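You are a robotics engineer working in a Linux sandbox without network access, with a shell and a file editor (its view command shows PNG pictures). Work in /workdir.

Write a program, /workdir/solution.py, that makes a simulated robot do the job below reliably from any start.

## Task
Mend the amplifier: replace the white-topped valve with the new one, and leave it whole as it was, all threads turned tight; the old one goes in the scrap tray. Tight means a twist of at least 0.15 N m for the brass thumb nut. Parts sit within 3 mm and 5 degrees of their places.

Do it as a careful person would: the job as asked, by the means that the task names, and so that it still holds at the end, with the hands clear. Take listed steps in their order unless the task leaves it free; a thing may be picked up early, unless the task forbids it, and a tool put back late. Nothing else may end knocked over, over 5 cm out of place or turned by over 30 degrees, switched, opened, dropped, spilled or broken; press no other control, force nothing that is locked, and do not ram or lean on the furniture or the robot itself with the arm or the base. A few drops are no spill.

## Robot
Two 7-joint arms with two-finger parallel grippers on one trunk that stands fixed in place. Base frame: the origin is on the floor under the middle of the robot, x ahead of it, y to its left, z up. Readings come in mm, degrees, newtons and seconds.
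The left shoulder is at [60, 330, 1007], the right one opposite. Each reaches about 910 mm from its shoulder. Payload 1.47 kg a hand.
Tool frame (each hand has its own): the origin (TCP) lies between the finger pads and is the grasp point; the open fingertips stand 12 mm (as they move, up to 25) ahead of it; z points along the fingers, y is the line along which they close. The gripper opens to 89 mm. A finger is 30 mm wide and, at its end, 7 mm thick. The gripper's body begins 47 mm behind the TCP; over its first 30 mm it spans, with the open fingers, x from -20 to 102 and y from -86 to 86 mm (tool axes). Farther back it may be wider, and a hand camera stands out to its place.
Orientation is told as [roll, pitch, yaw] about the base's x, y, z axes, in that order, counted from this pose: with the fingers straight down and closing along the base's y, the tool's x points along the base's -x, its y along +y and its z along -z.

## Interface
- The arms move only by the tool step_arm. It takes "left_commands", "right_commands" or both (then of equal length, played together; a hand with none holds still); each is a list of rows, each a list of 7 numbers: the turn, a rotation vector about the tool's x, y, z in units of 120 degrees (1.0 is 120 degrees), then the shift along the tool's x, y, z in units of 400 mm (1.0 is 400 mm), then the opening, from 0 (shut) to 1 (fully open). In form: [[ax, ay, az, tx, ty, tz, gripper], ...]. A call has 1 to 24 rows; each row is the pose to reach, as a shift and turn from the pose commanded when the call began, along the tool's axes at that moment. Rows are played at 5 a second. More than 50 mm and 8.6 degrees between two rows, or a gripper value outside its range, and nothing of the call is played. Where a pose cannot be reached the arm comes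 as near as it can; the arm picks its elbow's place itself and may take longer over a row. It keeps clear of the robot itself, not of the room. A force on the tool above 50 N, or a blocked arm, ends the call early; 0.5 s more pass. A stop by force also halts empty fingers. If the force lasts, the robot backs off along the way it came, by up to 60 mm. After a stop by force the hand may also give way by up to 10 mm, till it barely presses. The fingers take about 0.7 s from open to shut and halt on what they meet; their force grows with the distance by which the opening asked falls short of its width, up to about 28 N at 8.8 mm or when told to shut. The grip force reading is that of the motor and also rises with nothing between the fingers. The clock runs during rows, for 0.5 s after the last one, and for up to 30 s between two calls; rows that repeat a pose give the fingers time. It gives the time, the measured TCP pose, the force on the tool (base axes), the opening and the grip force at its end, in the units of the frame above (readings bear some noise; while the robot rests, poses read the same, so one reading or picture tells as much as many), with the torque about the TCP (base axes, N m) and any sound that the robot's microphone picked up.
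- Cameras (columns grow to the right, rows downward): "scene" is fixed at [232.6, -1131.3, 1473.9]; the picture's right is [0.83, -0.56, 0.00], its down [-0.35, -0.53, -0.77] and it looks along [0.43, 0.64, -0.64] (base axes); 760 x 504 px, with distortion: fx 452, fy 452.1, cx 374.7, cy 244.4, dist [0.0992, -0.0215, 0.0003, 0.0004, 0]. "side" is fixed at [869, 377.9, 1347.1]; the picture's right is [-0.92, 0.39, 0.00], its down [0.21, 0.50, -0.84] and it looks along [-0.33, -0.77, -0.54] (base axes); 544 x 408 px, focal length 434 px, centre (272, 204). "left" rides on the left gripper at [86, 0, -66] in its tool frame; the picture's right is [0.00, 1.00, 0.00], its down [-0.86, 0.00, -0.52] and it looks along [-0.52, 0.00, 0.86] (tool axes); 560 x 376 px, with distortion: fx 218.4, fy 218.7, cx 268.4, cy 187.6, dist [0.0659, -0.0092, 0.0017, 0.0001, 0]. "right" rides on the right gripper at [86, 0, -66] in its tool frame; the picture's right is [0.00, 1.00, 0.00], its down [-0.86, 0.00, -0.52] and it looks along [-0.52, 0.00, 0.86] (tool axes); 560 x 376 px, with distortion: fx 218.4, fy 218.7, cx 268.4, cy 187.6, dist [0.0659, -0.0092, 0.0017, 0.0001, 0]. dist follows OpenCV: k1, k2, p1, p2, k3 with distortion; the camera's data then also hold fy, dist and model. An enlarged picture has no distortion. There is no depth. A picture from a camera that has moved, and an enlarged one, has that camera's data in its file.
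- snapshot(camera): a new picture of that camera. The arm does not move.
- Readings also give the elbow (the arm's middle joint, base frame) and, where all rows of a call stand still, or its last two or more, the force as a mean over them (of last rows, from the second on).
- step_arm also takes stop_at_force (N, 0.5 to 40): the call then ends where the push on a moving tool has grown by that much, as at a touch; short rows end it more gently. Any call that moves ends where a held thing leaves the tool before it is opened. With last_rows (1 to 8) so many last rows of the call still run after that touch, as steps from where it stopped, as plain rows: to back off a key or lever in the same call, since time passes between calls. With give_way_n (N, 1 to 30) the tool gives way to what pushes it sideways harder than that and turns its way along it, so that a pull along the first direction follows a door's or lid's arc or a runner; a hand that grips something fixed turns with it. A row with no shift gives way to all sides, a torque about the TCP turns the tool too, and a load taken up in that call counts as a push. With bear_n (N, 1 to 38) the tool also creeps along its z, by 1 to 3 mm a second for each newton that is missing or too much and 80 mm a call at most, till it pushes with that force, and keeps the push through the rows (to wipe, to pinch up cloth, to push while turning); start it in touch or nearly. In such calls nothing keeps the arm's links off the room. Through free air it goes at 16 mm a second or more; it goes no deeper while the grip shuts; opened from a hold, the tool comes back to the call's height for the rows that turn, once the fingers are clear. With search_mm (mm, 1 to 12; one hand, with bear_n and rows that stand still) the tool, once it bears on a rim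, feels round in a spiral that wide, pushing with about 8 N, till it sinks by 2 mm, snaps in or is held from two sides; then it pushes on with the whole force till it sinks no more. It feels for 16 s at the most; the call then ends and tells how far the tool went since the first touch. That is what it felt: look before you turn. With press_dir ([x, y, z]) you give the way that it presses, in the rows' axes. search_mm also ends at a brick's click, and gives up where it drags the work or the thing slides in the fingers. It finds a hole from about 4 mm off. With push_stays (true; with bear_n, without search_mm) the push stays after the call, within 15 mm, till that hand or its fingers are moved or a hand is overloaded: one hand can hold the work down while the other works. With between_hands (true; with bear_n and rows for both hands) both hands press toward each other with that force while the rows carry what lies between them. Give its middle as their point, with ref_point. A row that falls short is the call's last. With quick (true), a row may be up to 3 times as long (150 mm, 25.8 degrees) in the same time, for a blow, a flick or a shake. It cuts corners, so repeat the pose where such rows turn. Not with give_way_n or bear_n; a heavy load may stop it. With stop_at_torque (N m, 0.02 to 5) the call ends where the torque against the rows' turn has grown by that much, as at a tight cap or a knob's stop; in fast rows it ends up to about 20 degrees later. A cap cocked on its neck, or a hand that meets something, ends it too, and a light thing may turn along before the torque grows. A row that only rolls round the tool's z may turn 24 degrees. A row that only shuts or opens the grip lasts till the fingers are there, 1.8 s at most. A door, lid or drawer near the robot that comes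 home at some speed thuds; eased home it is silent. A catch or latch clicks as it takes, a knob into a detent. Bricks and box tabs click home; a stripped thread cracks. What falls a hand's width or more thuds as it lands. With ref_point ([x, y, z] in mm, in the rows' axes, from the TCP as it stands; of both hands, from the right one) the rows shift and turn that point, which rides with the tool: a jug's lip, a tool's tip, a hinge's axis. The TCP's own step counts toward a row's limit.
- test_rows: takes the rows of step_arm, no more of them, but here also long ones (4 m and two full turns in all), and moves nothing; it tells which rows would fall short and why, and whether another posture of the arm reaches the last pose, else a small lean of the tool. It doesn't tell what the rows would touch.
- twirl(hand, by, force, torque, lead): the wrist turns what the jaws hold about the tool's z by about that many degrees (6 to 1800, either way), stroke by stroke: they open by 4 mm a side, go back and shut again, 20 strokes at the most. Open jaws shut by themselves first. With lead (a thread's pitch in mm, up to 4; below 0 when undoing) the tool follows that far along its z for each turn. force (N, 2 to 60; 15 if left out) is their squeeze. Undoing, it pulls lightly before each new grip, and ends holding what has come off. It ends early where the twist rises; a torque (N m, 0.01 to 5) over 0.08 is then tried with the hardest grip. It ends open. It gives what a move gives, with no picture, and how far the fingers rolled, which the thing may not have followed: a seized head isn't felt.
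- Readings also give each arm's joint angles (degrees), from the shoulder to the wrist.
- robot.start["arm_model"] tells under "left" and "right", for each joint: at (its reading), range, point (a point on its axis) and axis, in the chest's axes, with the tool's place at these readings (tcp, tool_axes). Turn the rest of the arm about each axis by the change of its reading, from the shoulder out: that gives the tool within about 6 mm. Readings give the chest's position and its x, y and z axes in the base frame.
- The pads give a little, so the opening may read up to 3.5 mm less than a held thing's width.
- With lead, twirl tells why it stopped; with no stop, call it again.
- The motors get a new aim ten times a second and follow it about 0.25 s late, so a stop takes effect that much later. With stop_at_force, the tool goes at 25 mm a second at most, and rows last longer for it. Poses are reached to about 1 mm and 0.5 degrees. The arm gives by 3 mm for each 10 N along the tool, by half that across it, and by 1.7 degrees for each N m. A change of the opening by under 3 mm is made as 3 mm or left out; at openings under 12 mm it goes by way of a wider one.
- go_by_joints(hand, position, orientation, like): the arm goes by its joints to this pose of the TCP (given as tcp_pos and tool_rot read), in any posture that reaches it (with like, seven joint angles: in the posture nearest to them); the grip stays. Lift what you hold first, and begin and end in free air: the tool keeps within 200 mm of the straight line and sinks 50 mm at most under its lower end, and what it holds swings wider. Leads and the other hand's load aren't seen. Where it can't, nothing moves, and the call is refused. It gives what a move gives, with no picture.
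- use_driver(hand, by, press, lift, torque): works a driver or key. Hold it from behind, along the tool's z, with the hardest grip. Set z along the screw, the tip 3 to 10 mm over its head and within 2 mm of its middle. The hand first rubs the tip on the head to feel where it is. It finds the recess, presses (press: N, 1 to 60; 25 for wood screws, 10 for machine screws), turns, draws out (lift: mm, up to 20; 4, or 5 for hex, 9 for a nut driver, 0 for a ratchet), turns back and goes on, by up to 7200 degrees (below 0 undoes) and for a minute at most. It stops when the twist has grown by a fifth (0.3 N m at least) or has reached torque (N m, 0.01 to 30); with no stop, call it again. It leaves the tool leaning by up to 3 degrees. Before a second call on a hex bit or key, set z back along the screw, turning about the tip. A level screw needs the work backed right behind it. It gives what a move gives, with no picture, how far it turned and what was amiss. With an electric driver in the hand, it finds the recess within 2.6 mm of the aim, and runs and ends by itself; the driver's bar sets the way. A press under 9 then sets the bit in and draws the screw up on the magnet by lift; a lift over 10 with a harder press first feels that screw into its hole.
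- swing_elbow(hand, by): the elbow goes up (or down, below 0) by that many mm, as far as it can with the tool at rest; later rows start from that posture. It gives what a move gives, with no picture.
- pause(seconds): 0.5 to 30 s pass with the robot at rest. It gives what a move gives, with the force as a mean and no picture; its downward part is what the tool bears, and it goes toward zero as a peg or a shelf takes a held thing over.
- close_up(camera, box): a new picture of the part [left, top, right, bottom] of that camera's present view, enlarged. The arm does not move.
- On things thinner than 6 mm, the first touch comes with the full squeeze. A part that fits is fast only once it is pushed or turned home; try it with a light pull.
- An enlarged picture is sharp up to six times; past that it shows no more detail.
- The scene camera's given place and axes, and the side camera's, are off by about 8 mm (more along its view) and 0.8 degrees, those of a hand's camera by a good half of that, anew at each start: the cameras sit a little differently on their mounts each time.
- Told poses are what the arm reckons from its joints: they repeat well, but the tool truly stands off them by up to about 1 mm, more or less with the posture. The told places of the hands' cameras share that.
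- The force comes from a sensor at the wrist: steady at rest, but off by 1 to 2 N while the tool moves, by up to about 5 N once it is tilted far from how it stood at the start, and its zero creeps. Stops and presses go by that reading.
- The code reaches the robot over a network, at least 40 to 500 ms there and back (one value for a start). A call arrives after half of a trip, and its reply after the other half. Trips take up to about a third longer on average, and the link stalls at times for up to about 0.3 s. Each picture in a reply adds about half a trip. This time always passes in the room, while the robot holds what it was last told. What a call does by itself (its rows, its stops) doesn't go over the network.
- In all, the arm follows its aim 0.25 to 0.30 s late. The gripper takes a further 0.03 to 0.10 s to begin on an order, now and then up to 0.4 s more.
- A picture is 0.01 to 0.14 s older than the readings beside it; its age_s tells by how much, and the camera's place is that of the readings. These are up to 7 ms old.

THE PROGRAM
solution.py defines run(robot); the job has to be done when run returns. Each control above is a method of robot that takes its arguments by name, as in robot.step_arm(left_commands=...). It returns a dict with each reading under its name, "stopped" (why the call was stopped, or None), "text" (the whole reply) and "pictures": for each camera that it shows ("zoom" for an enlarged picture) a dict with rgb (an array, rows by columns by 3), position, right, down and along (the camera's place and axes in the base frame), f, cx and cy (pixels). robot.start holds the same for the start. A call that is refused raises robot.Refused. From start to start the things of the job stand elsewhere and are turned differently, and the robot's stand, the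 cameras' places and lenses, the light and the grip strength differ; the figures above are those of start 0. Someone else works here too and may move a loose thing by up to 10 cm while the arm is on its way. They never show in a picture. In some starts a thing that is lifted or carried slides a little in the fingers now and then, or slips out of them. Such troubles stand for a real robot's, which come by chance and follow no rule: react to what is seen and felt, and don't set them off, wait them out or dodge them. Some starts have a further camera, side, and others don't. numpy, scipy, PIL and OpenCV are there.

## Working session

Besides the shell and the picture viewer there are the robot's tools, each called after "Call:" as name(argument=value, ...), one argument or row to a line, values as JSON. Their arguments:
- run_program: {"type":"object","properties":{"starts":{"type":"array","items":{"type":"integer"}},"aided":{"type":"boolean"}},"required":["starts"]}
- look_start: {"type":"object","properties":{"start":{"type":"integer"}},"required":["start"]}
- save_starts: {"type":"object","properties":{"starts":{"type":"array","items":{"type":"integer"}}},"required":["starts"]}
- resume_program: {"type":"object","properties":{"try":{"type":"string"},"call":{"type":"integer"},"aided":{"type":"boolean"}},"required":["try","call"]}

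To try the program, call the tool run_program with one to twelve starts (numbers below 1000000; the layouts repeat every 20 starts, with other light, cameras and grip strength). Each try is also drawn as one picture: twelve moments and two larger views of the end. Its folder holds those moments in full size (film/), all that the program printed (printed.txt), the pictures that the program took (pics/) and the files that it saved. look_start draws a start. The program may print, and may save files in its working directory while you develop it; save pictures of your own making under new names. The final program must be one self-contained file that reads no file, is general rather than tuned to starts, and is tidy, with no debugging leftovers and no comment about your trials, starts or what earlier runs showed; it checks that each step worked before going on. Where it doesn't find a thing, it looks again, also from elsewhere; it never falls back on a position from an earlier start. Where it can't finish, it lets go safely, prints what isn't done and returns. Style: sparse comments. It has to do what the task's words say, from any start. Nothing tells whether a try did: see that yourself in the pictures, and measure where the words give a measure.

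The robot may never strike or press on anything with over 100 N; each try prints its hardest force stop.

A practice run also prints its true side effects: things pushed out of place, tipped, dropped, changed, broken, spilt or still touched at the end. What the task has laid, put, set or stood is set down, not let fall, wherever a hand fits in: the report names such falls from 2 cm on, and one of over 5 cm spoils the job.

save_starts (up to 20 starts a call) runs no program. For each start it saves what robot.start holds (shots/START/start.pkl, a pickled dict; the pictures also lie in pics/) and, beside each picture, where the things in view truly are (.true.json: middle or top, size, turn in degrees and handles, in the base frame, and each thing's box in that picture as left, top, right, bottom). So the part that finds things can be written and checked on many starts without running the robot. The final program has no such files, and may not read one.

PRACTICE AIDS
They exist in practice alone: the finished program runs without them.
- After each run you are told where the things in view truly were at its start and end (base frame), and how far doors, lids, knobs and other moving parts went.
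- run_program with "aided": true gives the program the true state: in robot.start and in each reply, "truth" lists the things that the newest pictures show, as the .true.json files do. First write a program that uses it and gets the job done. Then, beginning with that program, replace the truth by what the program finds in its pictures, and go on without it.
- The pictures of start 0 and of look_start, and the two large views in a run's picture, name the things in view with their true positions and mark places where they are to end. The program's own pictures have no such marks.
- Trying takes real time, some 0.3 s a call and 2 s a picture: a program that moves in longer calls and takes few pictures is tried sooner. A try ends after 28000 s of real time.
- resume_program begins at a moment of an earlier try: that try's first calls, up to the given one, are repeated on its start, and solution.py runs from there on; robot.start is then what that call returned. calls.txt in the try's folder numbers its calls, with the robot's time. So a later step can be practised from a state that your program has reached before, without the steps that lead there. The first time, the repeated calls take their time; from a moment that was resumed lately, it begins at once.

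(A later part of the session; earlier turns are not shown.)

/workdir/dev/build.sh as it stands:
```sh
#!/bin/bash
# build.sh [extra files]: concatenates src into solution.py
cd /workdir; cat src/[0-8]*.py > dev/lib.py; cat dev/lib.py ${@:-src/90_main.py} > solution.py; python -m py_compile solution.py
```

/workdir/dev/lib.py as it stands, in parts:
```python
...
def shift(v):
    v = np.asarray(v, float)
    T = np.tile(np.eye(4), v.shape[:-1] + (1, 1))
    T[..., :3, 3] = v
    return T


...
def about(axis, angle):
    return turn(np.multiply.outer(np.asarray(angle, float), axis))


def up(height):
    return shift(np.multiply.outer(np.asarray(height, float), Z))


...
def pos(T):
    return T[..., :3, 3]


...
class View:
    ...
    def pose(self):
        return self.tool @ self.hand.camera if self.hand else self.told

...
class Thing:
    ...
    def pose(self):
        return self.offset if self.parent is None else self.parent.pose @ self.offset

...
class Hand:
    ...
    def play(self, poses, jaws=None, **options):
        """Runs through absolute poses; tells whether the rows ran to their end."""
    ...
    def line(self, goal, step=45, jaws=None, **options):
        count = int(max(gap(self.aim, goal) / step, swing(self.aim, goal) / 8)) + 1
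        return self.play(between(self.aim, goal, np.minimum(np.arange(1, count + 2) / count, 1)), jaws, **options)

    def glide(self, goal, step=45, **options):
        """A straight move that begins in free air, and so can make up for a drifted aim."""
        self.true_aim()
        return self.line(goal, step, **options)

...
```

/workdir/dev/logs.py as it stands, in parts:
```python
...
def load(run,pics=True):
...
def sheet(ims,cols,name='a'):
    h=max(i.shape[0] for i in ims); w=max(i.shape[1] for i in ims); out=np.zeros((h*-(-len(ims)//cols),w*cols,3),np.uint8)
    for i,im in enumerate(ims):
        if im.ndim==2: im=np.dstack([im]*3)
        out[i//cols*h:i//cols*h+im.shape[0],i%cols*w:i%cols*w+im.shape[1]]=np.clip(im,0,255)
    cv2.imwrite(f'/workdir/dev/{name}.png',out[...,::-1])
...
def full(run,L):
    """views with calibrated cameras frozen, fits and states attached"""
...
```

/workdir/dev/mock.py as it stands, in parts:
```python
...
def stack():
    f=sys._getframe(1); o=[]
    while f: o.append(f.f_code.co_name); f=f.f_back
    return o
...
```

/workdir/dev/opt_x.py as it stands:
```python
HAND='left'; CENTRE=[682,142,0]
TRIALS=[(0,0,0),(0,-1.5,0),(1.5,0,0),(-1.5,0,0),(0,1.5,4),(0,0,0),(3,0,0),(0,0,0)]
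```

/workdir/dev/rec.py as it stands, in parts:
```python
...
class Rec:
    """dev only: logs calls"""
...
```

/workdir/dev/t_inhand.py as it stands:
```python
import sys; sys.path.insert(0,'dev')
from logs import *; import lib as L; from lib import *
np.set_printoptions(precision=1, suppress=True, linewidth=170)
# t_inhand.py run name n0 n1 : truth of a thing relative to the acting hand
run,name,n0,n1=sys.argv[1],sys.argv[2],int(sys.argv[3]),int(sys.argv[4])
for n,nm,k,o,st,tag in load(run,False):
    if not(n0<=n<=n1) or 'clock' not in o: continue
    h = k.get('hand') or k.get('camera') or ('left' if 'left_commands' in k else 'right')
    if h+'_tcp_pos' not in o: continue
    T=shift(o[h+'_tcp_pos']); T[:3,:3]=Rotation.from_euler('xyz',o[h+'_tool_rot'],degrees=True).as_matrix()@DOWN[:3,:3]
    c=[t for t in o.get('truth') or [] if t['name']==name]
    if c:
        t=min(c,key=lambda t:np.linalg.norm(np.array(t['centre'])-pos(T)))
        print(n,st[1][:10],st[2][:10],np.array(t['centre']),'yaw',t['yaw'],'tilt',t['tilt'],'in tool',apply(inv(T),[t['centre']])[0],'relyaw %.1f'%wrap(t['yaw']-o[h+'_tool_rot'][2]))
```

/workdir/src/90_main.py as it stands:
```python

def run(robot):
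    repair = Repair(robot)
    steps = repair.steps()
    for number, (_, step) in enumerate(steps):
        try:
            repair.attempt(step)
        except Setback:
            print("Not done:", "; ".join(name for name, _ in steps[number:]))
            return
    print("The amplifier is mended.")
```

```bash
cd /workdir; cat > dev/x_ins.py <<'E'

def run(robot):
    R = Rec(robot); h = Hand(R, HAND, lambda hand=None: []); h.jaws = 0
    T0 = h.pose; z0 = T0[2, 3] - 23
    def tv():
        c = [t for t in R.truth if t['name'] == 'valve']; t = min(c, key=lambda t: np.linalg.norm(np.array(t['centre']) - pos(h.pose)))
        return '%s y%s t%s' % (t['centre'], t['yaw'], t['tilt'])
    c = np.array(CENTRE)
    np.set_printoptions(precision=1)
    for mode, dx, dy, dyaw in TRIALS:
        T = shift([dx, dy, 0]) @ shift(c) @ about(Z, dyaw) @ shift(-c) @ T0
        h.glide(T); h.play([h.aim]); h.glide(up(-30) @ T, step=4, stop_at_force=4)
        st = lambda s: ['|', s, pos(h.pose) - pos(T) + [0, 0, 23], h.force, 'SNAP' if 'snap' in h.text else '']
        out = st('touch')
        dn = (-h.aim[2, :3]).tolist()
        h.play([h.aim] * 5, bear_n=10, press_dir=dn)
        out += st('10')
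        try:
            if mode == 'give':
                h.play([h.aim] * 10, bear_n=28, press_dir=dn, give_way_n=2); out += st('28')
            else:
                for f, gain in ((17, .3), (27, .3)):
                    h.play([shift(h.force * [gain, gain, 0]) @ h.aim] * 6, bear_n=f, press_dir=dn); out += st(str(f))
        except R.Refused as e: out += [e]
        out += [tv()]
        h.play([h.aim] * 5, bear_n=5, press_dir=h.aim[2, :3].tolist())
        print(mode, (dx, dy, dyaw), *out, tv())
        h.line(up(T0[2, 3] - h.pose[2, 3] + 15) @ h.pose, step=8)
E
sed -i "s/^TRIALS=.*/TRIALS=[('st',0,0,0),('give',0,0,0),('st',0,-1.5,0),('give',0,-1.5,0),('st',0,1.5,0),('give',0,1.5,0),('st',1,0,0),('give',1,0,0)]/" dev/opt_x.py; dev/build.sh dev/rec.py dev/x_ins.py dev/opt_x.py
```

```text
(no output)
```

Call:
resume_program(
  try="015_start12",
  call=259,
  aided=true,
)

```text
start 12: the program ran to its end; ended at 713 s after 60 calls; force stops 0; side effects: poweramp valve b is still touched; picture: runs/019_start12/film.png
truly, at the start (base frame, mm): valve power amplifier middle [705.0, 185.0, 821.0], turned -66.0 degrees; retaining bar middle [668.0, 169.0, 884.0], turned -66.0 degrees; valve middle [654.0, 202.0, 840.0], turned -66.0 degrees; valve middle [554.0, -137.0, 755.0], turned -6.0 degrees; brass thumb nut middle [635.0, 244.0, 897.0], turned -66.0 degrees; brass thumb nut middle [702.0, 94.0, 897.0], turned -66.0 degrees; white-topped valve middle [683.0, 136.0, 840.0], turned -66.0 degrees; poweramp scrap top [657.0, 496.0, 744.0], turned -123.0 degrees; power amplifier level knob middle [650.0, 82.0, 771.0], turned to 100.0 degrees (shut 0.0, open 270.0); power amplifier presence knob middle [669.0, 41.0, 771.0],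 turned to 100.0 degrees (shut 0.0, open 270.0); valve holder middle [682.0, -152.0, 752.0], turned -65.0 degrees
truly, at the end (base frame, mm): valve power amplifier middle [705.0, 185.0, 821.0], turned -66.0 degrees; retaining bar middle [690.0, 710.0, 746.0], turned 0.0 degrees; valve middle [654.0, 202.0, 840.0], turned -66.0 degrees; valve middle [679.0, 135.0, 882.0], turned -63.0 degrees; brass thumb nut middle [690.0, 630.0, 746.0], turned 38.0 degrees; brass thumb nut middle [630.0, -31.0, 746.0], turned -70.0 degrees; white-topped valve middle [664.0, 494.0, 759.0], turned -148.0 degrees; poweramp scrap top [657.0, 496.0, 744.0], turned -123.0 degrees; power amplifier level knob middle [651.0, 82.0, 771.0], turned to 100.0 degrees (shut 0.0, open 270.0); power amplifier presence knob middle [669.0, 41.0, 771.0], turned to 100.0 degrees (shut 0.0, open 270.0); valve holder middle [682.0, -152.0, 752.0], turned -65.0 degrees; amplifier leaflet middle [992.0, 0.0, 873.0], turned -96.0 degrees; scrap tray middle [657.0, 496.0, 755.0], turned -123.0 degrees
truly, parts that move: power amplifier level knob turns from 0 (shut) to 270 (open) degrees: 100 at the start, 100 to 100 on the way, 100 at the end; power amplifier presence knob turns from 0 (shut) to 270 (open) degrees: 100 at the start, 100 to 100 on the way, 100 at the end
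st (0, 0, 0) | touch [ 0.2  0.1 10.7] [ 0.   0.5 -0.3]  | 10 [0.3 0.1 6. ] [-3.2  1.5  6.7]  | 17 [ 0.6 -0.2  4.2] [-4.4  2.  15.5]  | 27 [ 0.3  0.2 -0.5] [-6.9  2.7 25.5] SNAP [684.0, 135.0, 840.0] y-68.0 t1 [683.0, 136.0, 840.0] y-68.0 t1
give (0, 0, 0) | touch [ 0.1  0.1 10.5] [ 0.   0.5 -0.4]  | 10 [0.2 0.  5.6] [-3.3  1.4  7.7]  | 28 [-0.1  1.3 -1.1] [-2.5  2.4 27.1] SNAP [683.0, 136.0, 840.0] y-68.0 t0 [682.0, 137.0, 840.0] y-67.0 t2
st (0, -1.5, 0) | touch [ 0.6  0.2 12.5] [ 0.3  0.4 -0.2]  | 10 [ 1.5  0.  12.3] [-1.5  1.2  9.1]  | 17 [ 1.9  0.1 12.1] [-2.5  1.6 16.1]  | 27 [ 2.9 -0.1 11.9] [-4.5  1.2 26.4]  [687.0, 133.0, 853.0] y-66.0 t2 [682.0, 134.0, 857.0] y-66.0 t1
give (0, -1.5, 0) | touch [ 1.4 -0.2 12.1] [0.1 0.4 0. ]  | 10 [ 1.7 -0.2 12. ] [-1.3  1.3  9.4]  | 28 [ 3.7 -0.4 11.9] [-2.3  1.1 27.9]  [688.0, 132.0, 853.0] y-66.0 t2 [680.0, 133.0, 856.0] y-66.0 t1
st (0, 1.5, 0) | touch [0.4 0.2 9.7] [-0.6  1.1 -0.3]  | 10 [0.3 0.2 4.9] [-3.4  1.7  7.8]  | 17 [0.2 0.4 3.5] [-5.3  2.1 16.2]  | 27 [ 0.  -0.2 -1.4] [-7.7  2.1 26.1] SNAP [684.0, 136.0, 840.0] y-65.0 t0 [683.0, 136.0, 840.0] y-65.0 t1
give (0, 1.5, 0) | touch [-0.5  0.1  8.7] [-0.3  1.  -0.5]  | 10 [0.1 0.1 4.8] [-3.1  1.8  7.9]  | 28 [-0.1 -0.1 -1.9] [-2.   1.4 25.8] SNAP [683.0, 136.0, 840.0] y-65.0 t0 [682.0, 137.0, 840.0] y-65.0 t2
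st (1, 0, 0) | touch [ 0.8 -0.1 11.7] [ 0.3  0.4 -0.1]  | 10 [ 2.3 -0.1 11.6] [-1.7  1.2 10.6]  | 17 [ 2.5  0.1 11.4] [-2.1  1.5 16. ]  | 27 [ 3.4 -1.  11.1] [-4.7  1.1 26.6]  [688.0, 133.0, 853.0] y-64.0 t1 [683.0, 135.0, 858.0] y-64.0 t1
give (1, 0, 0) | touch [-0.1  0.4  6.5] [ 0.8  0.2 -2.3]  | 10 [0.5 0.2 4.1] [-3.9  2.4  9. ]  | 28 [-1.3  1.7 -2.4] [-2.7  2.5 25.9] SNAP [683.0, 136.0, 840.0] y-64.0 t0 [682.0, 136.0, 840.0] y-63.0 t2
```

```bash
cd /workdir; cat > dev/t_moved.py <<'E'
import sys; sys.path.insert(0,'dev')
from logs import *
# jumps in the truth of things far from both hands
for d in sorted(glob.glob('/workdir/runs/'+sys.argv[1])):
    run=d.split('/')[-1]; last={}
    try: Lg=load(run,False)
    except Exception: continue
    for n,nm,k,o,st,tag in Lg:
        if not o.get('truth') or 'left_tcp_pos' not in o: continue
        for t in o['truth']:
            c=np.array(t.get('centre',t.get('top'))); key=t.get('id') or t['name']
            if t['name'] in('valve','brass thumb nut'):
                if t['name']=='valve' and c[2]<770: key='lying valve'
                else: continue
            if key in last and np.linalg.norm(c-last[key][0])>5:
                dist=min(np.linalg.norm(c-o[h+'_tcp_pos']) for h in('left','right'))
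                if dist>70: print(run,last[key][1],n,tag,key,last[key][0],c,'hand %.0f'%dist)
            last[key]=c,n
E
python dev/t_moved.py '01[2-5]*'; python - <<'E'
import sys; sys.path.insert(0,'/workdir/dev')
from logs import *
L=load('015_start12',False); print(L[0][3]['truth'][:3])
E
grep -h "rch_mm" runs/01[2-5]*/trace.txt | grep -v "seat<plug_in" | cut -c1-220; python dev/t_inhand.py 015_start12 "brass thumb nut" 349 356;  python dev/t_inhand.py 013_start14 "brass thumb nut" 0 400 | tail -8
```

```text
012_start3 11 11 take off the first nut green mini plug [ 794. -632.  754.] [ 794. -668.  754.] hand 430
012_start3 11 12 take off the first nut green mini plug [ 794. -668.  754.] [ 794. -632.  754.] hand 402
012_start3 12 12 take off the first nut green mini plug [ 794. -632.  754.] [ 794. -668.  754.] hand 430
012_start3 12 14 take off the first nut green mini plug [ 794. -668.  754.] [ 794. -632.  754.] hand 400
012_start3 14 14 take off the first nut green mini plug [ 794. -632.  754.] [ 794. -668.  754.] hand 428
012_start3 14 15 take off the first nut green mini plug [ 794. -668.  754.] [ 794. -632.  754.] hand 380
012_start3 15 15 take off the first nut green mini plug [ 794. -632.  754.] [ 794. -668.  754.] hand 410
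012_start3 15 16 take off the first nut green mini plug [ 794. -668.  754.] [ 794. -632.  754.] hand 381
012_start3 16 16 take off the first nut green mini plug [ 794. -632.  754.] [ 794. -668.  754.] hand 410
012_start3 16 17 take off the first nut green mini plug [ 794. -668.  754.] [ 794. -632.  754.] hand 381
012_start3 17 17 take off the first nut green mini plug [ 794. -632.  754.] [ 794. -668.  754.] hand 410
012_start3 17 18 take off the first nut green mini plug [ 794. -668.  754.] [ 794. -632.  754.] hand 382
012_start3 18 18 take off the first nut green mini plug [ 794. -632.  754.] [ 794. -668.  754.] hand 411
012_start3 18 19 take off the first nut green mini plug [ 794. -668.  754.] [ 794. -632.  754.] hand 381
012_start3 19 19 take off the first nut green mini plug [ 794. -632.  754.] [ 794. -668.  754.] hand 410
012_start3 19 20 take off the first nut green mini plug [ 794. -668.  754.] [ 794. -632.  754.] hand 380
012_start3 20 20 take off the first nut green mini plug [ 794. -632.  754.] [ 794. -668.  754.] hand 410
012_start3 20 21 take off the first nut green mini plug [ 794. -668.  754.] [ 794. -632.  754.] hand 382
012_start3 21 21 take off the first nut green mini plug [ 794. -632.  754.] [ 794. -668.  754.] hand 411
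012_start3 21 22 take off the first nut green mini plug [ 794. -668.  754.] [ 794. -632.  754.] hand 381
012_start3 22 22 take off the first nut green mini plug [ 794. -632.  754.] [ 794. -668.  754.] hand 411
012_start3 22 23 take off the first nut green mini plug [ 794. -668.  754.] [ 794. -632.  754.] hand 381
012_start3 23 23 take off the first nut green mini plug [ 794. -632.  754.] [ 794. -668.  754.] hand 410
012_start3 23 24 take off the first nut green mini plug [ 794. -668.  754.] [ 794. -632.  754.] hand 381
012_start3 24 24 take off the first nut green mini plug [ 794. -632.  754.] [ 794. -668.  754.] hand 411
012_start3 24 25 take off the first nut green mini plug [ 794. -668.  754.] [ 794. -632.  754.] hand 382
012_start3 25 25 take off the first nut green mini plug [ 794. -632.  754.] [ 794. -668.  754.] hand 411
012_start3 25 26 take off the first nut green mini plug [ 794. -668.  754.] [ 794. -632.  754.] hand 381
012_start3 26 26 take off the first nut green mini plug [ 794. -632.  754.] [ 794. -668.  754.] hand 411
012_start3 26 27 take off the first nut green mini plug [ 794. -668.  754.] [ 794. -632.  754.] hand 381
012_start3 27 27 take off the first nut green mini plug [ 794. -632.  754.] [ 794. -668.  754.] hand 411
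012_start3 27 28 take off the first nut green mini plug [ 794. -668.  754.] [ 794. -632.  754.] hand 381
012_start3 28 28 take off the first nut green mini plug [ 794. -632.  754.] [ 794. -668.  754.] hand 411
012_start3 28 29 take off the first nut green mini plug [ 794. -668.  754.] [ 794. -632.  754.] hand 381
012_start3 29 29 take off the first nut green mini plug [ 794. -632.  754.] [ 794. -668.  754.] hand 411
012_start3 29 30 take off the first nut green mini plug [ 794. -668.  754.] [ 794. -632.  754.] hand 382
012_start3 30 30 take off the first nut green mini plug [ 794. -632.  754.] [ 794. -668.  754.] hand 411
012_start3 30 31 take off the first nut green mini plug [ 794. -668.  754.] [ 794. -632.  754.] hand 382
012_start3 31 31 take off the first nut green mini plug [ 794. -632.  754.] [ 794. -668.  754.] hand 411
012_start3 31 32 take off the first nut green mini plug [ 794. -668.  754.] [ 794. -632.  754.] hand 381
012_start3 32 32 take off the first nut green mini plug [ 794. -632.  754.] [ 794. -668.  754.] hand 411
012_start3 32 33 take off the first nut green mini plug [ 794. -668.  754.] [ 794. -632.  754.] hand 382
012_start3 33 33 take off the first nut green mini plug [ 794. -632.  754.] [ 794. -668.  754.] hand 412
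012_start3 33 34 take off the first nut green mini plug [ 794. -668.  754.] [ 794. -632.  754.] hand 382
012_start3 34 34 take off the first nut green mini plug [ 794. -632.  754.] [ 794. -668.  754.] hand 412
012_start3 34 35 take off the first nut green mini plug [ 794. -668.  754.] [ 794. -632.  754.] hand 382
012_start3 35 35 take off the first nut green mini plug [ 794. -632.  754.] [ 794. -668.  754.] hand 412
012_start3 35 36 take off the first nut green mini plug [ 794. -668.  754.] [ 794. -632.  754.] hand 382
012_start3 36 36 take off the first nut green mini plug [ 794. -632.  754.] [ 794. -668.  754.] hand 412
012_start3 36 37 take off the first nut green mini plug [ 794. -668.  754.] [ 794. -632.  754.] hand 383
012_start3 37 37 take off the first nut green mini plug [ 794. -632.  754.] [ 794. -668.  754.] hand 412
012_start3 37 38 take off the first nut green mini plug [ 794. -668.  754.] [ 794. -632.  754.] hand 383
012_start3 38 38 take off the first nut green mini plug [ 794. -632.  754.] [ 794. -668.  754.] hand 412
012_start3 38 39 take off the first nut green mini plug [ 794. -668.  754.] [ 794. -632.  754.] hand 382
012_start3 39 39 take off the first nut green mini plug [ 794. -632.  754.] [ 794. -668.  754.] hand 412
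012_start3 39 40 take off the first nut green mini plug [ 794. -668.  754.] [ 794. -632.  754.] hand 382
012_start3 40 40 take off the first nut green mini plug [ 794. -632.  754.] [ 794. -668.  754.] hand 412
012_start3 40 41 take off the first nut green mini plug [ 794. -668.  754.] [ 794. -632.  754.] hand 383
012_start3 41 41 take off the first nut green mini plug [ 794. -632.  754.] [ 794. -668.  754.] hand 412
012_start3 41 42 take off the first nut green mini plug [ 794. -668.  754.] [ 794. -632.  754.] hand 383
012_start3 42 42 take off the first nut green mini plug [ 794. -632.  754.] [ 794. -668.  754.] hand 412
012_start3 42 43 take off the first nut green mini plug [ 794. -668.  754.] [ 794. -632.  754.] hand 383
012_start3 43 43 take off the first nut green mini plug [ 794. -632.  754.] [ 794. -668.  754.] hand 412
012_start3 43 44 take off the first nut green mini plug [ 794. -668.  754.] [ 794. -632.  754.] hand 382
012_start3 44 44 take off the first nut green mini plug [ 794. -632.  754.] [ 794. -668.  754.] hand 412
012_start3 44 45 take off the first nut green mini plug [ 794. -668.  754.] [ 794. -632.  754.] hand 382
012_start3 45 45 take off the first nut green mini plug [ 794. -632.  754.] [ 794. -668.  754.] hand 412
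012_start3 45 46 take off the first nut green mini plug [ 794. -668.  754.] [ 794. -632.  754.] hand 384
012_start3 46 46 take off the first nut green mini plug [ 794. -632.  754.] [ 794. -668.  754.] hand 414
012_start3 46 47 take off the first nut green mini plug [ 794. -668.  754.] [ 794. -632.  754.] hand 384
012_start3 47 47 take off the first nut green mini plug [ 794. -632.  754.] [ 794. -668.  754.] hand 413
012_start3 47 48 take off the first nut green mini plug [ 794. -668.  754.] [ 794. -632.  754.] hand 383
012_start3 48 48 take off the first nut green mini plug [ 794. -632.  754.] [ 794. -668.  754.] hand 413
012_start3 48 49 take off the first nut green mini plug [ 794. -668.  754.] [ 794. -632.  754.] hand 383
012_start3 49 49 take off the first nut green mini plug [ 794. -632.  754.] [ 794. -668.  754.] hand 412
012_start3 49 50 take off the first nut green mini plug [ 794. -668.  754.] [ 794. -632.  754.] hand 387
012_start3 50 50 take off the first nut green mini plug [ 794. -632.  754.] [ 794. -668.  754.] hand 416
012_start3 50 51 take off the first nut green mini plug [ 794. -668.  754.] [ 794. -632.  754.] hand 401
012_start3 51 51 take off the first nut green mini plug [ 794. -632.  754.] [ 794. -668.  754.] hand 429
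012_start3 51 52 take off the first nut green mini plug [ 794. -668.  754.] [ 794. -632.  754.] hand 420
012_start3 52 52 take off the first nut green mini plug [ 794. -632.  754.] [ 794. -668.  754.] hand 447
012_start3 52 53 take off the first nut green mini plug [ 794. -668.  754.] [ 794. -632.  754.] hand 166
012_start3 53 53 take off the first nut green mini plug [ 794. -632.  754.] [ 794. -668.  754.] hand 198
012_start3 53 53 take off the first nut yellow mini plug [ 794. -702.  754.] [ 794. -738.  754.] hand 263
012_start3 53 54 take off the first nut green mini plug [ 794. -668.  754.] [ 794. -632.  754.] hand 158
012_start3 54 54 take off the first nut green mini plug [ 794. -632.  754.] [ 794. -668.  754.] hand 191
012_start3 53 54 take off the first nut yellow mini plug [ 794. -738.  754.] [ 794. -702.  754.] hand 223
012_start3 54 54 take off the first nut yellow mini plug [ 794. -702.  754.] [ 794. -738.  754.] hand 258
012_start3 54 55 take off the first nut green mini plug [ 794. -668.  754.] [ 794. -632.  754.] hand 155
012_start3 55 55 take off the first nut green mini plug [ 794. -632.  754.] [ 794. -668.  754.] hand 189
012_start3 54 55 take off the first nut yellow mini plug [ 794. -738.  754.] [ 794. -702.  754.] hand 221
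012_start3 55 55 take off the first nut yellow mini plug [ 794. -702.  754.] [ 794. -738.  754.] hand 256
012_start3 55 56 take off the first nut green mini plug [ 794. -668.  754.] [ 794. -632.  754.] hand 155
012_start3 56 56 take off the first nut green mini plug [ 794. -632.  754.] [ 794. -668.  754.] hand 189
012_start3 55 56 take off the first nut yellow mini plug [ 794. -738.  754.] [ 794. -702.  754.] hand 221
012_start3 56 56 take off the first nut yellow mini plug [ 794. -702.  754.] [ 794. -738.  754.] hand 256
012_start3 56 57 take off the first nut green mini plug [ 794. -668.  754.] [ 794. -632.  754.] hand 166
012_start3 57 57 take off the first nut green mini plug [ 794. -632.  754.] [ 794. -668.  754.] hand 197
012_start3 56 57 take off the first nut yellow mini plug [ 794. -738.  754.] [ 794. -702.  754.] hand 228
012_start3 57 57 take off the first nut yellow mini plug [ 794. -702.  754.] [ 794. -738.  754.] hand 262
012_start3 57 58 take off the second nut green mini plug [ 794. -668.  754.] [ 794. -632.  754.] hand 201
012_start3 58 58 take off the second nut green mini plug [ 794. -632.  754.] [ 794. -668.  754.] hand 228
012_start3 57 58 take off the second nut yellow mini plug [ 794. -738.  754.] [ 794. -702.  754.] hand 255
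012_start3 58 111 take off the bar green mini plug [ 794. -668.  754.] [ 794. -632.  754.] hand 444
012_start3 58 115 take off the bar yellow mini plug [ 794. -702.  754.] [ 794. -738.  754.] hand 173
012_start3 115 115 take off the bar yellow mini plug [ 794. -738.  754.] [ 794. -702.  754.] hand 175
012_start3 112 115 take off the bar green mini plug [ 794. -632.  754.] [ 794. -668.  754.] hand 183
012_start3 115 115 take off the bar red mini plug [ 794. -772.  754.] [ 794. -808.  754.] hand 190
012_start3 115 115 take off the bar green mini plug [ 794. -668.  754.] [ 794. -632.  754.] hand 198
012_start3 115 115 take off the bar purple mini plug [ 794. -842.  754.] [ 794. -878.  754.] hand 229
012_start3 115 116 take off the bar yellow mini plug [ 794. -702.  754.] [ 794. -738.  754.] hand 175
012_start3 116 116 take off the bar yellow mini plug [ 794. -738.  754.] [ 794. -702.  754.] hand 177
012_start3 115 116 take off the bar red mini plug [ 794. -808.  754.] [ 794. -772.  754.] hand 179
012_start3 115 116 take off the bar green mini plug [ 794. -632.  754.] [ 794. -668.  754.] hand 186
012_start3 116 116 take off the bar red mini plug [ 794. -772.  754.] [ 794. -808.  754.] hand 191
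012_start3 116 116 take off the bar green mini plug [ 794. -668.  754.] [ 794. -632.  754.] hand 201
012_start3 115 116 take off the bar purple mini plug [ 794. -878.  754.] [ 794. -842.  754.] hand 207
012_start3 116 116 take off the bar purple mini plug [ 794. -842.  754.] [ 794. -878.  754.] hand 228
012_start3 116 117 take off the bar yellow mini plug [ 794. -702.  754.] [ 794. -738.  754.] hand 165
012_start3 117 117 take off the bar yellow mini plug [ 794. -738.  754.] [ 794. -702.  754.] hand 168
012_start3 116 117 take off the bar red mini plug [ 794. -808.  754.] [ 794. -772.  754.] hand 171
012_start3 116 117 take off the bar green mini plug [ 794. -632.  754.] [ 794. -668.  754.] hand 176
012_start3 117 117 take off the bar red mini plug [ 794. -772.  754.] [ 794. -808.  754.] hand 183
012_start3 117 117 take off the bar green mini plug [ 794. -668.  754.] [ 794. -632.  754.] hand 192
012_start3 116 117 take off the bar purple mini plug [ 794. -878.  754.] [ 794. -842.  754.] hand 200
012_start3 117 117 take off the bar purple mini plug [ 794. -842.  754.] [ 794. -878.  754.] hand 222
012_start3 117 118 take off the bar yellow mini plug [ 794. -702.  754.] [ 794. -738.  754.] hand 164
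012_start3 118 118 take off the bar yellow mini plug [ 794. -738.  754.] [ 794. -702.  754.] hand 166
012_start3 117 118 take off the bar red mini plug [ 794. -808.  754.] [ 794. -772.  754.] hand 169
012_start3 117 118 take off the bar green mini plug [ 794. -632.  754.] [ 794. -668.  754.] hand 175
012_start3 118 118 take off the bar red mini plug [ 794. -772.  754.] [ 794. -808.  754.] hand 182
012_start3 118 118 take off the bar green mini plug [ 794. -668.  754.] [ 794. -632.  754.] hand 191
012_start3 117 118 take off the bar purple mini plug [ 794. -878.  754.] [ 794. -842.  754.] hand 199
012_start3 118 118 take off the bar purple mini plug [ 794. -842.  754.] [ 794. -878.  754.] hand 221
012_start3 118 119 take off the bar yellow mini plug [ 794. -702.  754.] [ 794. -738.  754.] hand 164
012_start3 119 119 take off the bar yellow mini plug [ 794. -738.  754.] [ 794. -702.  754.] hand 166
012_start3 118 119 take off the bar red mini plug [ 794. -808.  754.] [ 794. -772.  754.] hand 169
012_start3 118 119 take off the bar green mini plug [ 794. -632.  754.] [ 794. -668.  754.] hand 175
012_start3 119 119 take off the bar red mini plug [ 794. -772.  754.] [ 794. -808.  754.] hand 182
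012_start3 119 119 take off the bar green mini plug [ 794. -668.  754.] [ 794. -632.  754.] hand 191
012_start3 118 119 take off the bar purple mini plug [ 794. -878.  754.] [ 794. -842.  754.] hand 199
012_start3 119 119 take off the bar purple mini plug [ 794. -842.  754.] [ 794. -878.  754.] hand 221
012_start3 119 120 take off the bar yellow mini plug [ 794. -702.  754.] [ 794. -738.  754.] hand 173
012_start3 120 120 take off the bar yellow mini plug [ 794. -738.  754.] [ 794. -702.  754.] hand 175
012_start3 119 120 take off the bar red mini plug [ 794. -808.  754.] [ 794. -772.  754.] hand 178
< truncated lines 146-3557 >
...red mini plug [ 298. -895.  754.] [ 273. -921.  754.] hand 230
015_start9 202 203 put the bar back green mini plug [ 372. -822.  754.] [ 397. -796.  754.] hand 174
015_start9 203 203 put the bar back green mini plug [ 397. -796.  754.] [ 372. -822.  754.] hand 175
015_start9 202 203 put the bar back yellow mini plug [ 322. -871.  754.] [ 348. -846.  754.] hand 182
015_start9 203 203 put the bar back yellow mini plug [ 348. -846.  754.] [ 322. -871.  754.] hand 195
015_start9 202 203 put the bar back red mini plug [ 273. -921.  754.] [ 298. -895.  754.] hand 213
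015_start9 203 203 put the bar back red mini plug [ 298. -895.  754.] [ 273. -921.  754.] hand 236
015_start9 203 208 put the bar back green mini plug [ 372. -822.  754.] [ 397. -796.  754.] hand 445
015_start9 285 285 tighten the first nut green mini plug [ 397. -796.  754.] [ 372. -822.  754.] hand 412
015_start9 203 285 tighten the first nut yellow mini plug [ 322. -871.  754.] [ 348. -846.  754.] hand 436
015_start9 285 286 tighten the first nut green mini plug [ 372. -822.  754.] [ 397. -796.  754.] hand 371
015_start9 286 286 tighten the first nut green mini plug [ 397. -796.  754.] [ 372. -822.  754.] hand 396
015_start9 286 286 tighten the first nut yellow mini plug [ 348. -846.  754.] [ 322. -871.  754.] hand 447
015_start9 286 287 tighten the first nut green mini plug [ 372. -822.  754.] [ 397. -796.  754.] hand 371
015_start9 287 287 tighten the first nut green mini plug [ 397. -796.  754.] [ 372. -822.  754.] hand 396
015_start9 286 287 tighten the first nut yellow mini plug [ 322. -871.  754.] [ 348. -846.  754.] hand 421
015_start9 287 287 tighten the first nut yellow mini plug [ 348. -846.  754.] [ 322. -871.  754.] hand 447
015_start9 287 289 tighten the first nut green mini plug [ 372. -822.  754.] [ 397. -796.  754.] hand 370
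015_start9 289 289 tighten the first nut green mini plug [ 397. -796.  754.] [ 372. -822.  754.] hand 395
015_start9 287 289 tighten the first nut yellow mini plug [ 322. -871.  754.] [ 348. -846.  754.] hand 420
015_start9 289 289 tighten the first nut yellow mini plug [ 348. -846.  754.] [ 322. -871.  754.] hand 447
015_start9 289 290 tighten the first nut green mini plug [ 372. -822.  754.] [ 397. -796.  754.] hand 367
015_start9 290 290 tighten the first nut green mini plug [ 397. -796.  754.] [ 372. -822.  754.] hand 392
015_start9 289 290 tighten the first nut yellow mini plug [ 322. -871.  754.] [ 348. -846.  754.] hand 416
015_start9 290 290 tighten the first nut yellow mini plug [ 348. -846.  754.] [ 322. -871.  754.] hand 443
015_start9 290 291 tighten the first nut green mini plug [ 372. -822.  754.] [ 397. -796.  754.] hand 367
015_start9 291 291 tighten the first nut green mini plug [ 397. -796.  754.] [ 372. -822.  754.] hand 392
015_start9 290 291 tighten the first nut yellow mini plug [ 322. -871.  754.] [ 348. -846.  754.] hand 416
015_start9 291 291 tighten the first nut yellow mini plug [ 348. -846.  754.] [ 322. -871.  754.] hand 443
015_start9 291 292 tighten the first nut green mini plug [ 372. -822.  754.] [ 397. -796.  754.] hand 371
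015_start9 292 292 tighten the first nut green mini plug [ 397. -796.  754.] [ 372. -822.  754.] hand 396
015_start9 291 292 tighten the first nut yellow mini plug [ 322. -871.  754.] [ 348. -846.  754.] hand 420
015_start9 292 292 tighten the first nut yellow mini plug [ 348. -846.  754.] [ 322. -871.  754.] hand 447
015_start9 292 293 tighten the first nut green mini plug [ 372. -822.  754.] [ 397. -796.  754.] hand 389
015_start9 293 293 tighten the first nut green mini plug [ 397. -796.  754.] [ 372. -822.  754.] hand 412
015_start9 292 293 tighten the first nut yellow mini plug [ 322. -871.  754.] [ 348. -846.  754.] hand 436
015_start9 293 294 tighten the first nut green mini plug [ 372. -822.  754.] [ 397. -796.  754.] hand 413
015_start9 294 294 tighten the first nut green mini plug [ 397. -796.  754.] [ 372. -822.  754.] hand 439
015_start9 294 295 tighten the first nut green mini plug [ 372. -822.  754.] [ 397. -796.  754.] hand 392
015_start9 295 295 tighten the first nut green mini plug [ 397. -796.  754.] [ 372. -822.  754.] hand 421
015_start9 295 297 tighten the first nut green mini plug [ 372. -822.  754.] [ 397. -796.  754.] hand 377
015_start9 297 297 tighten the first nut green mini plug [ 397. -796.  754.] [ 372. -822.  754.] hand 406
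015_start9 297 298 tighten the first nut green mini plug [ 372. -822.  754.] [ 397. -796.  754.] hand 377
015_start9 298 298 tighten the first nut green mini plug [ 397. -796.  754.] [ 372. -822.  754.] hand 407
015_start9 298 299 tighten the first nut green mini plug [ 372. -822.  754.] [ 397. -796.  754.] hand 371
015_start9 299 299 tighten the first nut green mini plug [ 397. -796.  754.] [ 372. -822.  754.] hand 400
015_start9 299 300 tighten the first nut green mini plug [ 372. -822.  754.] [ 397. -796.  754.] hand 368
015_start9 300 300 tighten the first nut green mini plug [ 397. -796.  754.] [ 372. -822.  754.] hand 398
015_start9 300 301 tighten the first nut green mini plug [ 372. -822.  754.] [ 397. -796.  754.] hand 369
015_start9 301 301 tighten the first nut green mini plug [ 397. -796.  754.] [ 372. -822.  754.] hand 399
015_start9 301 302 tighten the first nut green mini plug [ 372. -822.  754.] [ 397. -796.  754.] hand 369
015_start9 302 302 tighten the first nut green mini plug [ 397. -796.  754.] [ 372. -822.  754.] hand 399
015_start9 302 303 tighten the first nut green mini plug [ 372. -822.  754.] [ 397. -796.  754.] hand 369
015_start9 303 303 tighten the first nut green mini plug [ 397. -796.  754.] [ 372. -822.  754.] hand 398
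015_start9 303 304 tighten the first nut green mini plug [ 372. -822.  754.] [ 397. -796.  754.] hand 368
015_start9 304 304 tighten the first nut green mini plug [ 397. -796.  754.] [ 372. -822.  754.] hand 398
015_start9 304 305 tighten the first nut green mini plug [ 372. -822.  754.] [ 397. -796.  754.] hand 368
015_start9 305 305 tighten the first nut green mini plug [ 397. -796.  754.] [ 372. -822.  754.] hand 398
015_start9 305 306 tighten the first nut green mini plug [ 372. -822.  754.] [ 397. -796.  754.] hand 369
015_start9 306 306 tighten the first nut green mini plug [ 397. -796.  754.] [ 372. -822.  754.] hand 399
015_start9 306 307 tighten the first nut green mini plug [ 372. -822.  754.] [ 397. -796.  754.] hand 369
015_start9 307 307 tighten the first nut green mini plug [ 397. -796.  754.] [ 372. -822.  754.] hand 399
015_start9 307 308 tighten the first nut green mini plug [ 372. -822.  754.] [ 397. -796.  754.] hand 368
015_start9 308 308 tighten the first nut green mini plug [ 397. -796.  754.] [ 372. -822.  754.] hand 398
015_start9 308 309 tighten the first nut green mini plug [ 372. -822.  754.] [ 397. -796.  754.] hand 367
015_start9 309 309 tighten the first nut green mini plug [ 397. -796.  754.] [ 372. -822.  754.] hand 397
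015_start9 309 310 tighten the first nut green mini plug [ 372. -822.  754.] [ 397. -796.  754.] hand 368
015_start9 310 310 tighten the first nut green mini plug [ 397. -796.  754.] [ 372. -822.  754.] hand 398
015_start9 310 311 tighten the first nut green mini plug [ 372. -822.  754.] [ 397. -796.  754.] hand 369
015_start9 311 311 tighten the first nut green mini plug [ 397. -796.  754.] [ 372. -822.  754.] hand 398
015_start9 311 312 tighten the first nut green mini plug [ 372. -822.  754.] [ 397. -796.  754.] hand 368
015_start9 312 312 tighten the first nut green mini plug [ 397. -796.  754.] [ 372. -822.  754.] hand 398
015_start9 312 313 tighten the first nut green mini plug [ 372. -822.  754.] [ 397. -796.  754.] hand 367
015_start9 313 313 tighten the first nut green mini plug [ 397. -796.  754.] [ 372. -822.  754.] hand 397
015_start9 313 314 tighten the first nut green mini plug [ 372. -822.  754.] [ 397. -796.  754.] hand 368
015_start9 314 314 tighten the first nut green mini plug [ 397. -796.  754.] [ 372. -822.  754.] hand 398
015_start9 314 315 tighten the first nut green mini plug [ 372. -822.  754.] [ 397. -796.  754.] hand 368
015_start9 315 315 tighten the first nut green mini plug [ 397. -796.  754.] [ 372. -822.  754.] hand 398
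015_start9 315 316 tighten the first nut green mini plug [ 372. -822.  754.] [ 397. -796.  754.] hand 367
015_start9 316 316 tighten the first nut green mini plug [ 397. -796.  754.] [ 372. -822.  754.] hand 397
015_start9 316 317 tighten the first nut green mini plug [ 372. -822.  754.] [ 397. -796.  754.] hand 367
015_start9 317 317 tighten the first nut green mini plug [ 397. -796.  754.] [ 372. -822.  754.] hand 397
015_start9 317 318 tighten the first nut green mini plug [ 372. -822.  754.] [ 397. -796.  754.] hand 368
015_start9 318 318 tighten the first nut green mini plug [ 397. -796.  754.] [ 372. -822.  754.] hand 398
015_start9 318 319 tighten the first nut green mini plug [ 372. -822.  754.] [ 397. -796.  754.] hand 367
015_start9 319 319 tighten the first nut green mini plug [ 397. -796.  754.] [ 372. -822.  754.] hand 398
015_start9 319 320 tighten the first nut green mini plug [ 372. -822.  754.] [ 397. -796.  754.] hand 367
015_start9 320 320 tighten the first nut green mini plug [ 397. -796.  754.] [ 372. -822.  754.] hand 397
015_start9 320 321 tighten the first nut green mini plug [ 372. -822.  754.] [ 397. -796.  754.] hand 366
015_start9 321 321 tighten the first nut green mini plug [ 397. -796.  754.] [ 372. -822.  754.] hand 396
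015_start9 321 322 tighten the first nut green mini plug [ 372. -822.  754.] [ 397. -796.  754.] hand 367
015_start9 322 322 tighten the first nut green mini plug [ 397. -796.  754.] [ 372. -822.  754.] hand 397
015_start9 322 323 tighten the first nut green mini plug [ 372. -822.  754.] [ 397. -796.  754.] hand 367
015_start9 323 323 tighten the first nut green mini plug [ 397. -796.  754.] [ 372. -822.  754.] hand 397
015_start9 323 324 tighten the first nut green mini plug [ 372. -822.  754.] [ 397. -796.  754.] hand 366
015_start9 324 324 tighten the first nut green mini plug [ 397. -796.  754.] [ 372. -822.  754.] hand 396
015_start9 324 325 tighten the first nut green mini plug [ 372. -822.  754.] [ 397. -796.  754.] hand 366
015_start9 325 325 tighten the first nut green mini plug [ 397. -796.  754.] [ 372. -822.  754.] hand 396
015_start9 325 326 tighten the first nut green mini plug [ 372. -822.  754.] [ 397. -796.  754.] hand 367
015_start9 326 326 tighten the first nut green mini plug [ 397. -796.  754.] [ 372. -822.  754.] hand 397
015_start9 326 327 tighten the first nut green mini plug [ 372. -822.  754.] [ 397. -796.  754.] hand 367
015_start9 327 327 tighten the first nut green mini plug [ 397. -796.  754.] [ 372. -822.  754.] hand 397
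015_start9 327 328 tighten the first nut green mini plug [ 372. -822.  754.] [ 397. -796.  754.] hand 366
015_start9 328 328 tighten the first nut green mini plug [ 397. -796.  754.] [ 372. -822.  754.] hand 396
015_start9 328 329 tighten the first nut green mini plug [ 372. -822.  754.] [ 397. -796.  754.] hand 366
015_start9 329 329 tighten the first nut green mini plug [ 397. -796.  754.] [ 372. -822.  754.] hand 396
015_start9 329 330 tighten the first nut green mini plug [ 372. -822.  754.] [ 397. -796.  754.] hand 366
015_start9 330 330 tighten the first nut green mini plug [ 397. -796.  754.] [ 372. -822.  754.] hand 396
015_start9 330 331 tighten the first nut green mini plug [ 372. -822.  754.] [ 397. -796.  754.] hand 367
015_start9 331 331 tighten the first nut green mini plug [ 397. -796.  754.] [ 372. -822.  754.] hand 397
015_start9 331 332 tighten the first nut green mini plug [ 372. -822.  754.] [ 397. -796.  754.] hand 390
015_start9 332 332 tighten the first nut green mini plug [ 397. -796.  754.] [ 372. -822.  754.] hand 418
[{'name': 'valve power amplifier', 'centre': [705.0, 185.0, 821.0], 'size': [300.0, 170.0, 161.0], 'yaw': -66.0, 'tilt': 0, 'foot_top_z': [740.0, 901.0]}, {'name': 'retaining bar', 'centre': [668.0, 169.0, 884.0], 'size': [196.0, 39.0, 12.0], 'yaw': -66.0, 'tilt': 0, 'foot_top_z': [878.0, 890.0]}, {'name': 'valve', 'centre': [654.0, 202.0, 840.0], 'size': [32.0, 32.0, 98.0], 'yaw': -66.0, 'tilt': 0, 'foot_top_z': [791.0, 889.0]}]
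243 476 step_ r seat<screw_on [644.2 -161.5 922.0] [-0.3 -0.4 -18.8] F [0.1 -0.2 1.1] T [0.03 -0.03 0.0] o 23.2 {'bear_n': 6, 'rch_mm': 3} the right tool went since the first touch: [-1.5, -0.4, -4.1] | stopped in row 2 
290 577 step_ r seat<screw_on [637.6 -326.0 921.2] [0.1 -0.9 -31.8] F [-0.2 -0.7 0.1] T [0.0 0.01 0.0] o 24.0 {'bear_n': 6, 'rch_mm': 3} the right tool went since the first touch: [-0.3, 0.1, -0.6] | stopped in row 2 (ri
257 553 step_ r seat<screw_on [671.2 -314.5 920.9] [0.6 -0.8 -34.3] F [0.5 0.5 0.5] T [-0.05 0.05 -0.02] o 23.2 {'bear_n': 6, 'rch_mm': 3} the right tool went since the first touch: [-0.4, 0.0, -0.5] | stopped in row 2 (
283 675 step_ l seat<refit_bar [666.1 171.4 907.8] [-1.2 10.0 114.4] F [8.9 -2.7 3.3] T [-0.14 -0.13 -0.13] o 39.2 {'bear_n': 6, 'rch_mm': 4} the left tool went since the first touch: [-1.6, 0.5, -1.4]
327 758 step_ r seat<screw_on [694.5 -42.2 925.8] [0.2 7.9 -84.4] F [0.2 0.2 1.2] T [-0.05 0.05 0.01] o 22.6 {'bear_n': 6, 'rch_mm': 3} the right tool went since the first touch: [1.6, -1.8, -5.1] | stopped in row 2 (rig
300 642 step_ r seat<screw_on [508.0 -487.8 922.6] [0.3 -0.1 -53.7] F [0.1 -0.6 -0.7] T [-0.03 -0.01 0.0] o 22.9 {'bear_n': 6, 'rch_mm': 3} the right tool went since the first touch: [-1.1, -0.2, -4.5] | stopped in row 2
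349 line glide [630. -31. 746.] yaw -70.0 tilt 0 in tool [ 0.5 -0.7 20.5] relyaw -145.1
350 set_jaws take [629. -31. 747.] yaw -70.0 tilt 1 in tool [ 0.7  0.2 19.6] relyaw -145.1
351 line lift [627. -30. 746.] yaw -73.0 tilt 0 in tool [ 0.4  2.  65.2] relyaw -148.1
352 set_jaws recover [627. -30. 746.] yaw -73.0 tilt 0 in tool [ 0.4  2.1 65.4] relyaw -148.1
353 line glide [627. -30. 746.] yaw -73.0 tilt 0 in tool [ 0.5  1.9 95.6] relyaw -148.1
354 detour travel [635. 244. 897.] yaw 147.0 tilt 0 in tool [284.4  84.6 252.1] relyaw -32.8
355 detour travel [627. -30. 746.] yaw -73.0 tilt 0 in tool [-66.5  -2.  185. ] relyaw 49.4
149 detour travel [471. 470. 746.] yaw 31.0 tilt 0 in tool [-290.6 -117.   217. ] relyaw 15.0
151 detour travel [471. 470. 746.] yaw 31.0 tilt 0 in tool [-124.6   35.    15.9] relyaw 80.6
153 set_jaws recover [471. 470. 746.] yaw 31.0 tilt 0 in tool [-124.6   35.9   15.7] relyaw 81.1
154 line glide [471. 470. 746.] yaw 31.0 tilt 0 in tool [-124.8   35.5   45.7] relyaw 81.1
155 set_jaws recover [471. 470. 746.] yaw 31.0 tilt 0 in tool [-124.9   35.3   45.6] relyaw 81.1
156 line glide [471. 470. 746.] yaw 31.0 tilt 0 in tool [-125.    35.6   75.9] relyaw 81.1
157 set_jaws recover [471. 470. 746.] yaw 31.0 tilt 0 in tool [-124.8   35.6   76. ] relyaw 81.1
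158 line glide [471. 470. 746.] yaw 31.0 tilt 0 in tool [-124.3   35.2  105.5] relyaw 81.2
```

```bash
cd /workdir; python dev/t_moved.py '01[2-5]*' | grep -v "mini plug" | head -12; echo ---; for r in runs/01[2-5]_start*; do python - $r <<'E'
import sys,re
sys.path.insert(0,'/workdir/dev')
E
done; ls runs/015_start12
```

```text
---
calls.txt
film
film.png
log.pkl
pics
printed.txt
solution.py
trace.txt
```

```bash
cd /workdir; cp /tmp/sol_dev.py solution.py; python - <<'E'
import sys; sys.path.insert(0,'dev')
from logs import *; import lib as L
V=full('015_start17',L); W=full('013_start14',L)
ims=[v.rgb for v in V if v.cam in('left','right')][2:4]+[v.rgb for v in V if 245<v.n<275][:2]
print([(v.n,v.stack[1:4]) for v in W if v.n>100][:12])
ims+=[v.rgb for v in W if v.n>110][:2]
print([i.shape for i in ims])
sheet(ims,2)
E
```

```text
[(102, ['inspect', 'take', 'fetch']), (115, ['find', 'scrap', 'guarded']), (117, ['identify', 'find', 'scrap']), (122, ['inspect', 'take', 'fetch']), (130, ['aim_at', 'scrap', 'guarded']), (139, ['find', 'stand', 'plug_in']), (141, ['identify', 'find', 'stand']), (144, ['find', 'stand', 'plug_in']), (146, ['identify', 'find', 'stand']), (148, ['identify', 'find', 'stand']), (150, ['find', 'stand', 'plug_in']), (152, ['identify', 'find', 'stand'])]
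[(376, 560, 3), (376, 560, 3), (375, 560, 3), (375, 560, 3), (376, 560, 3), (375, 560, 3)]
```

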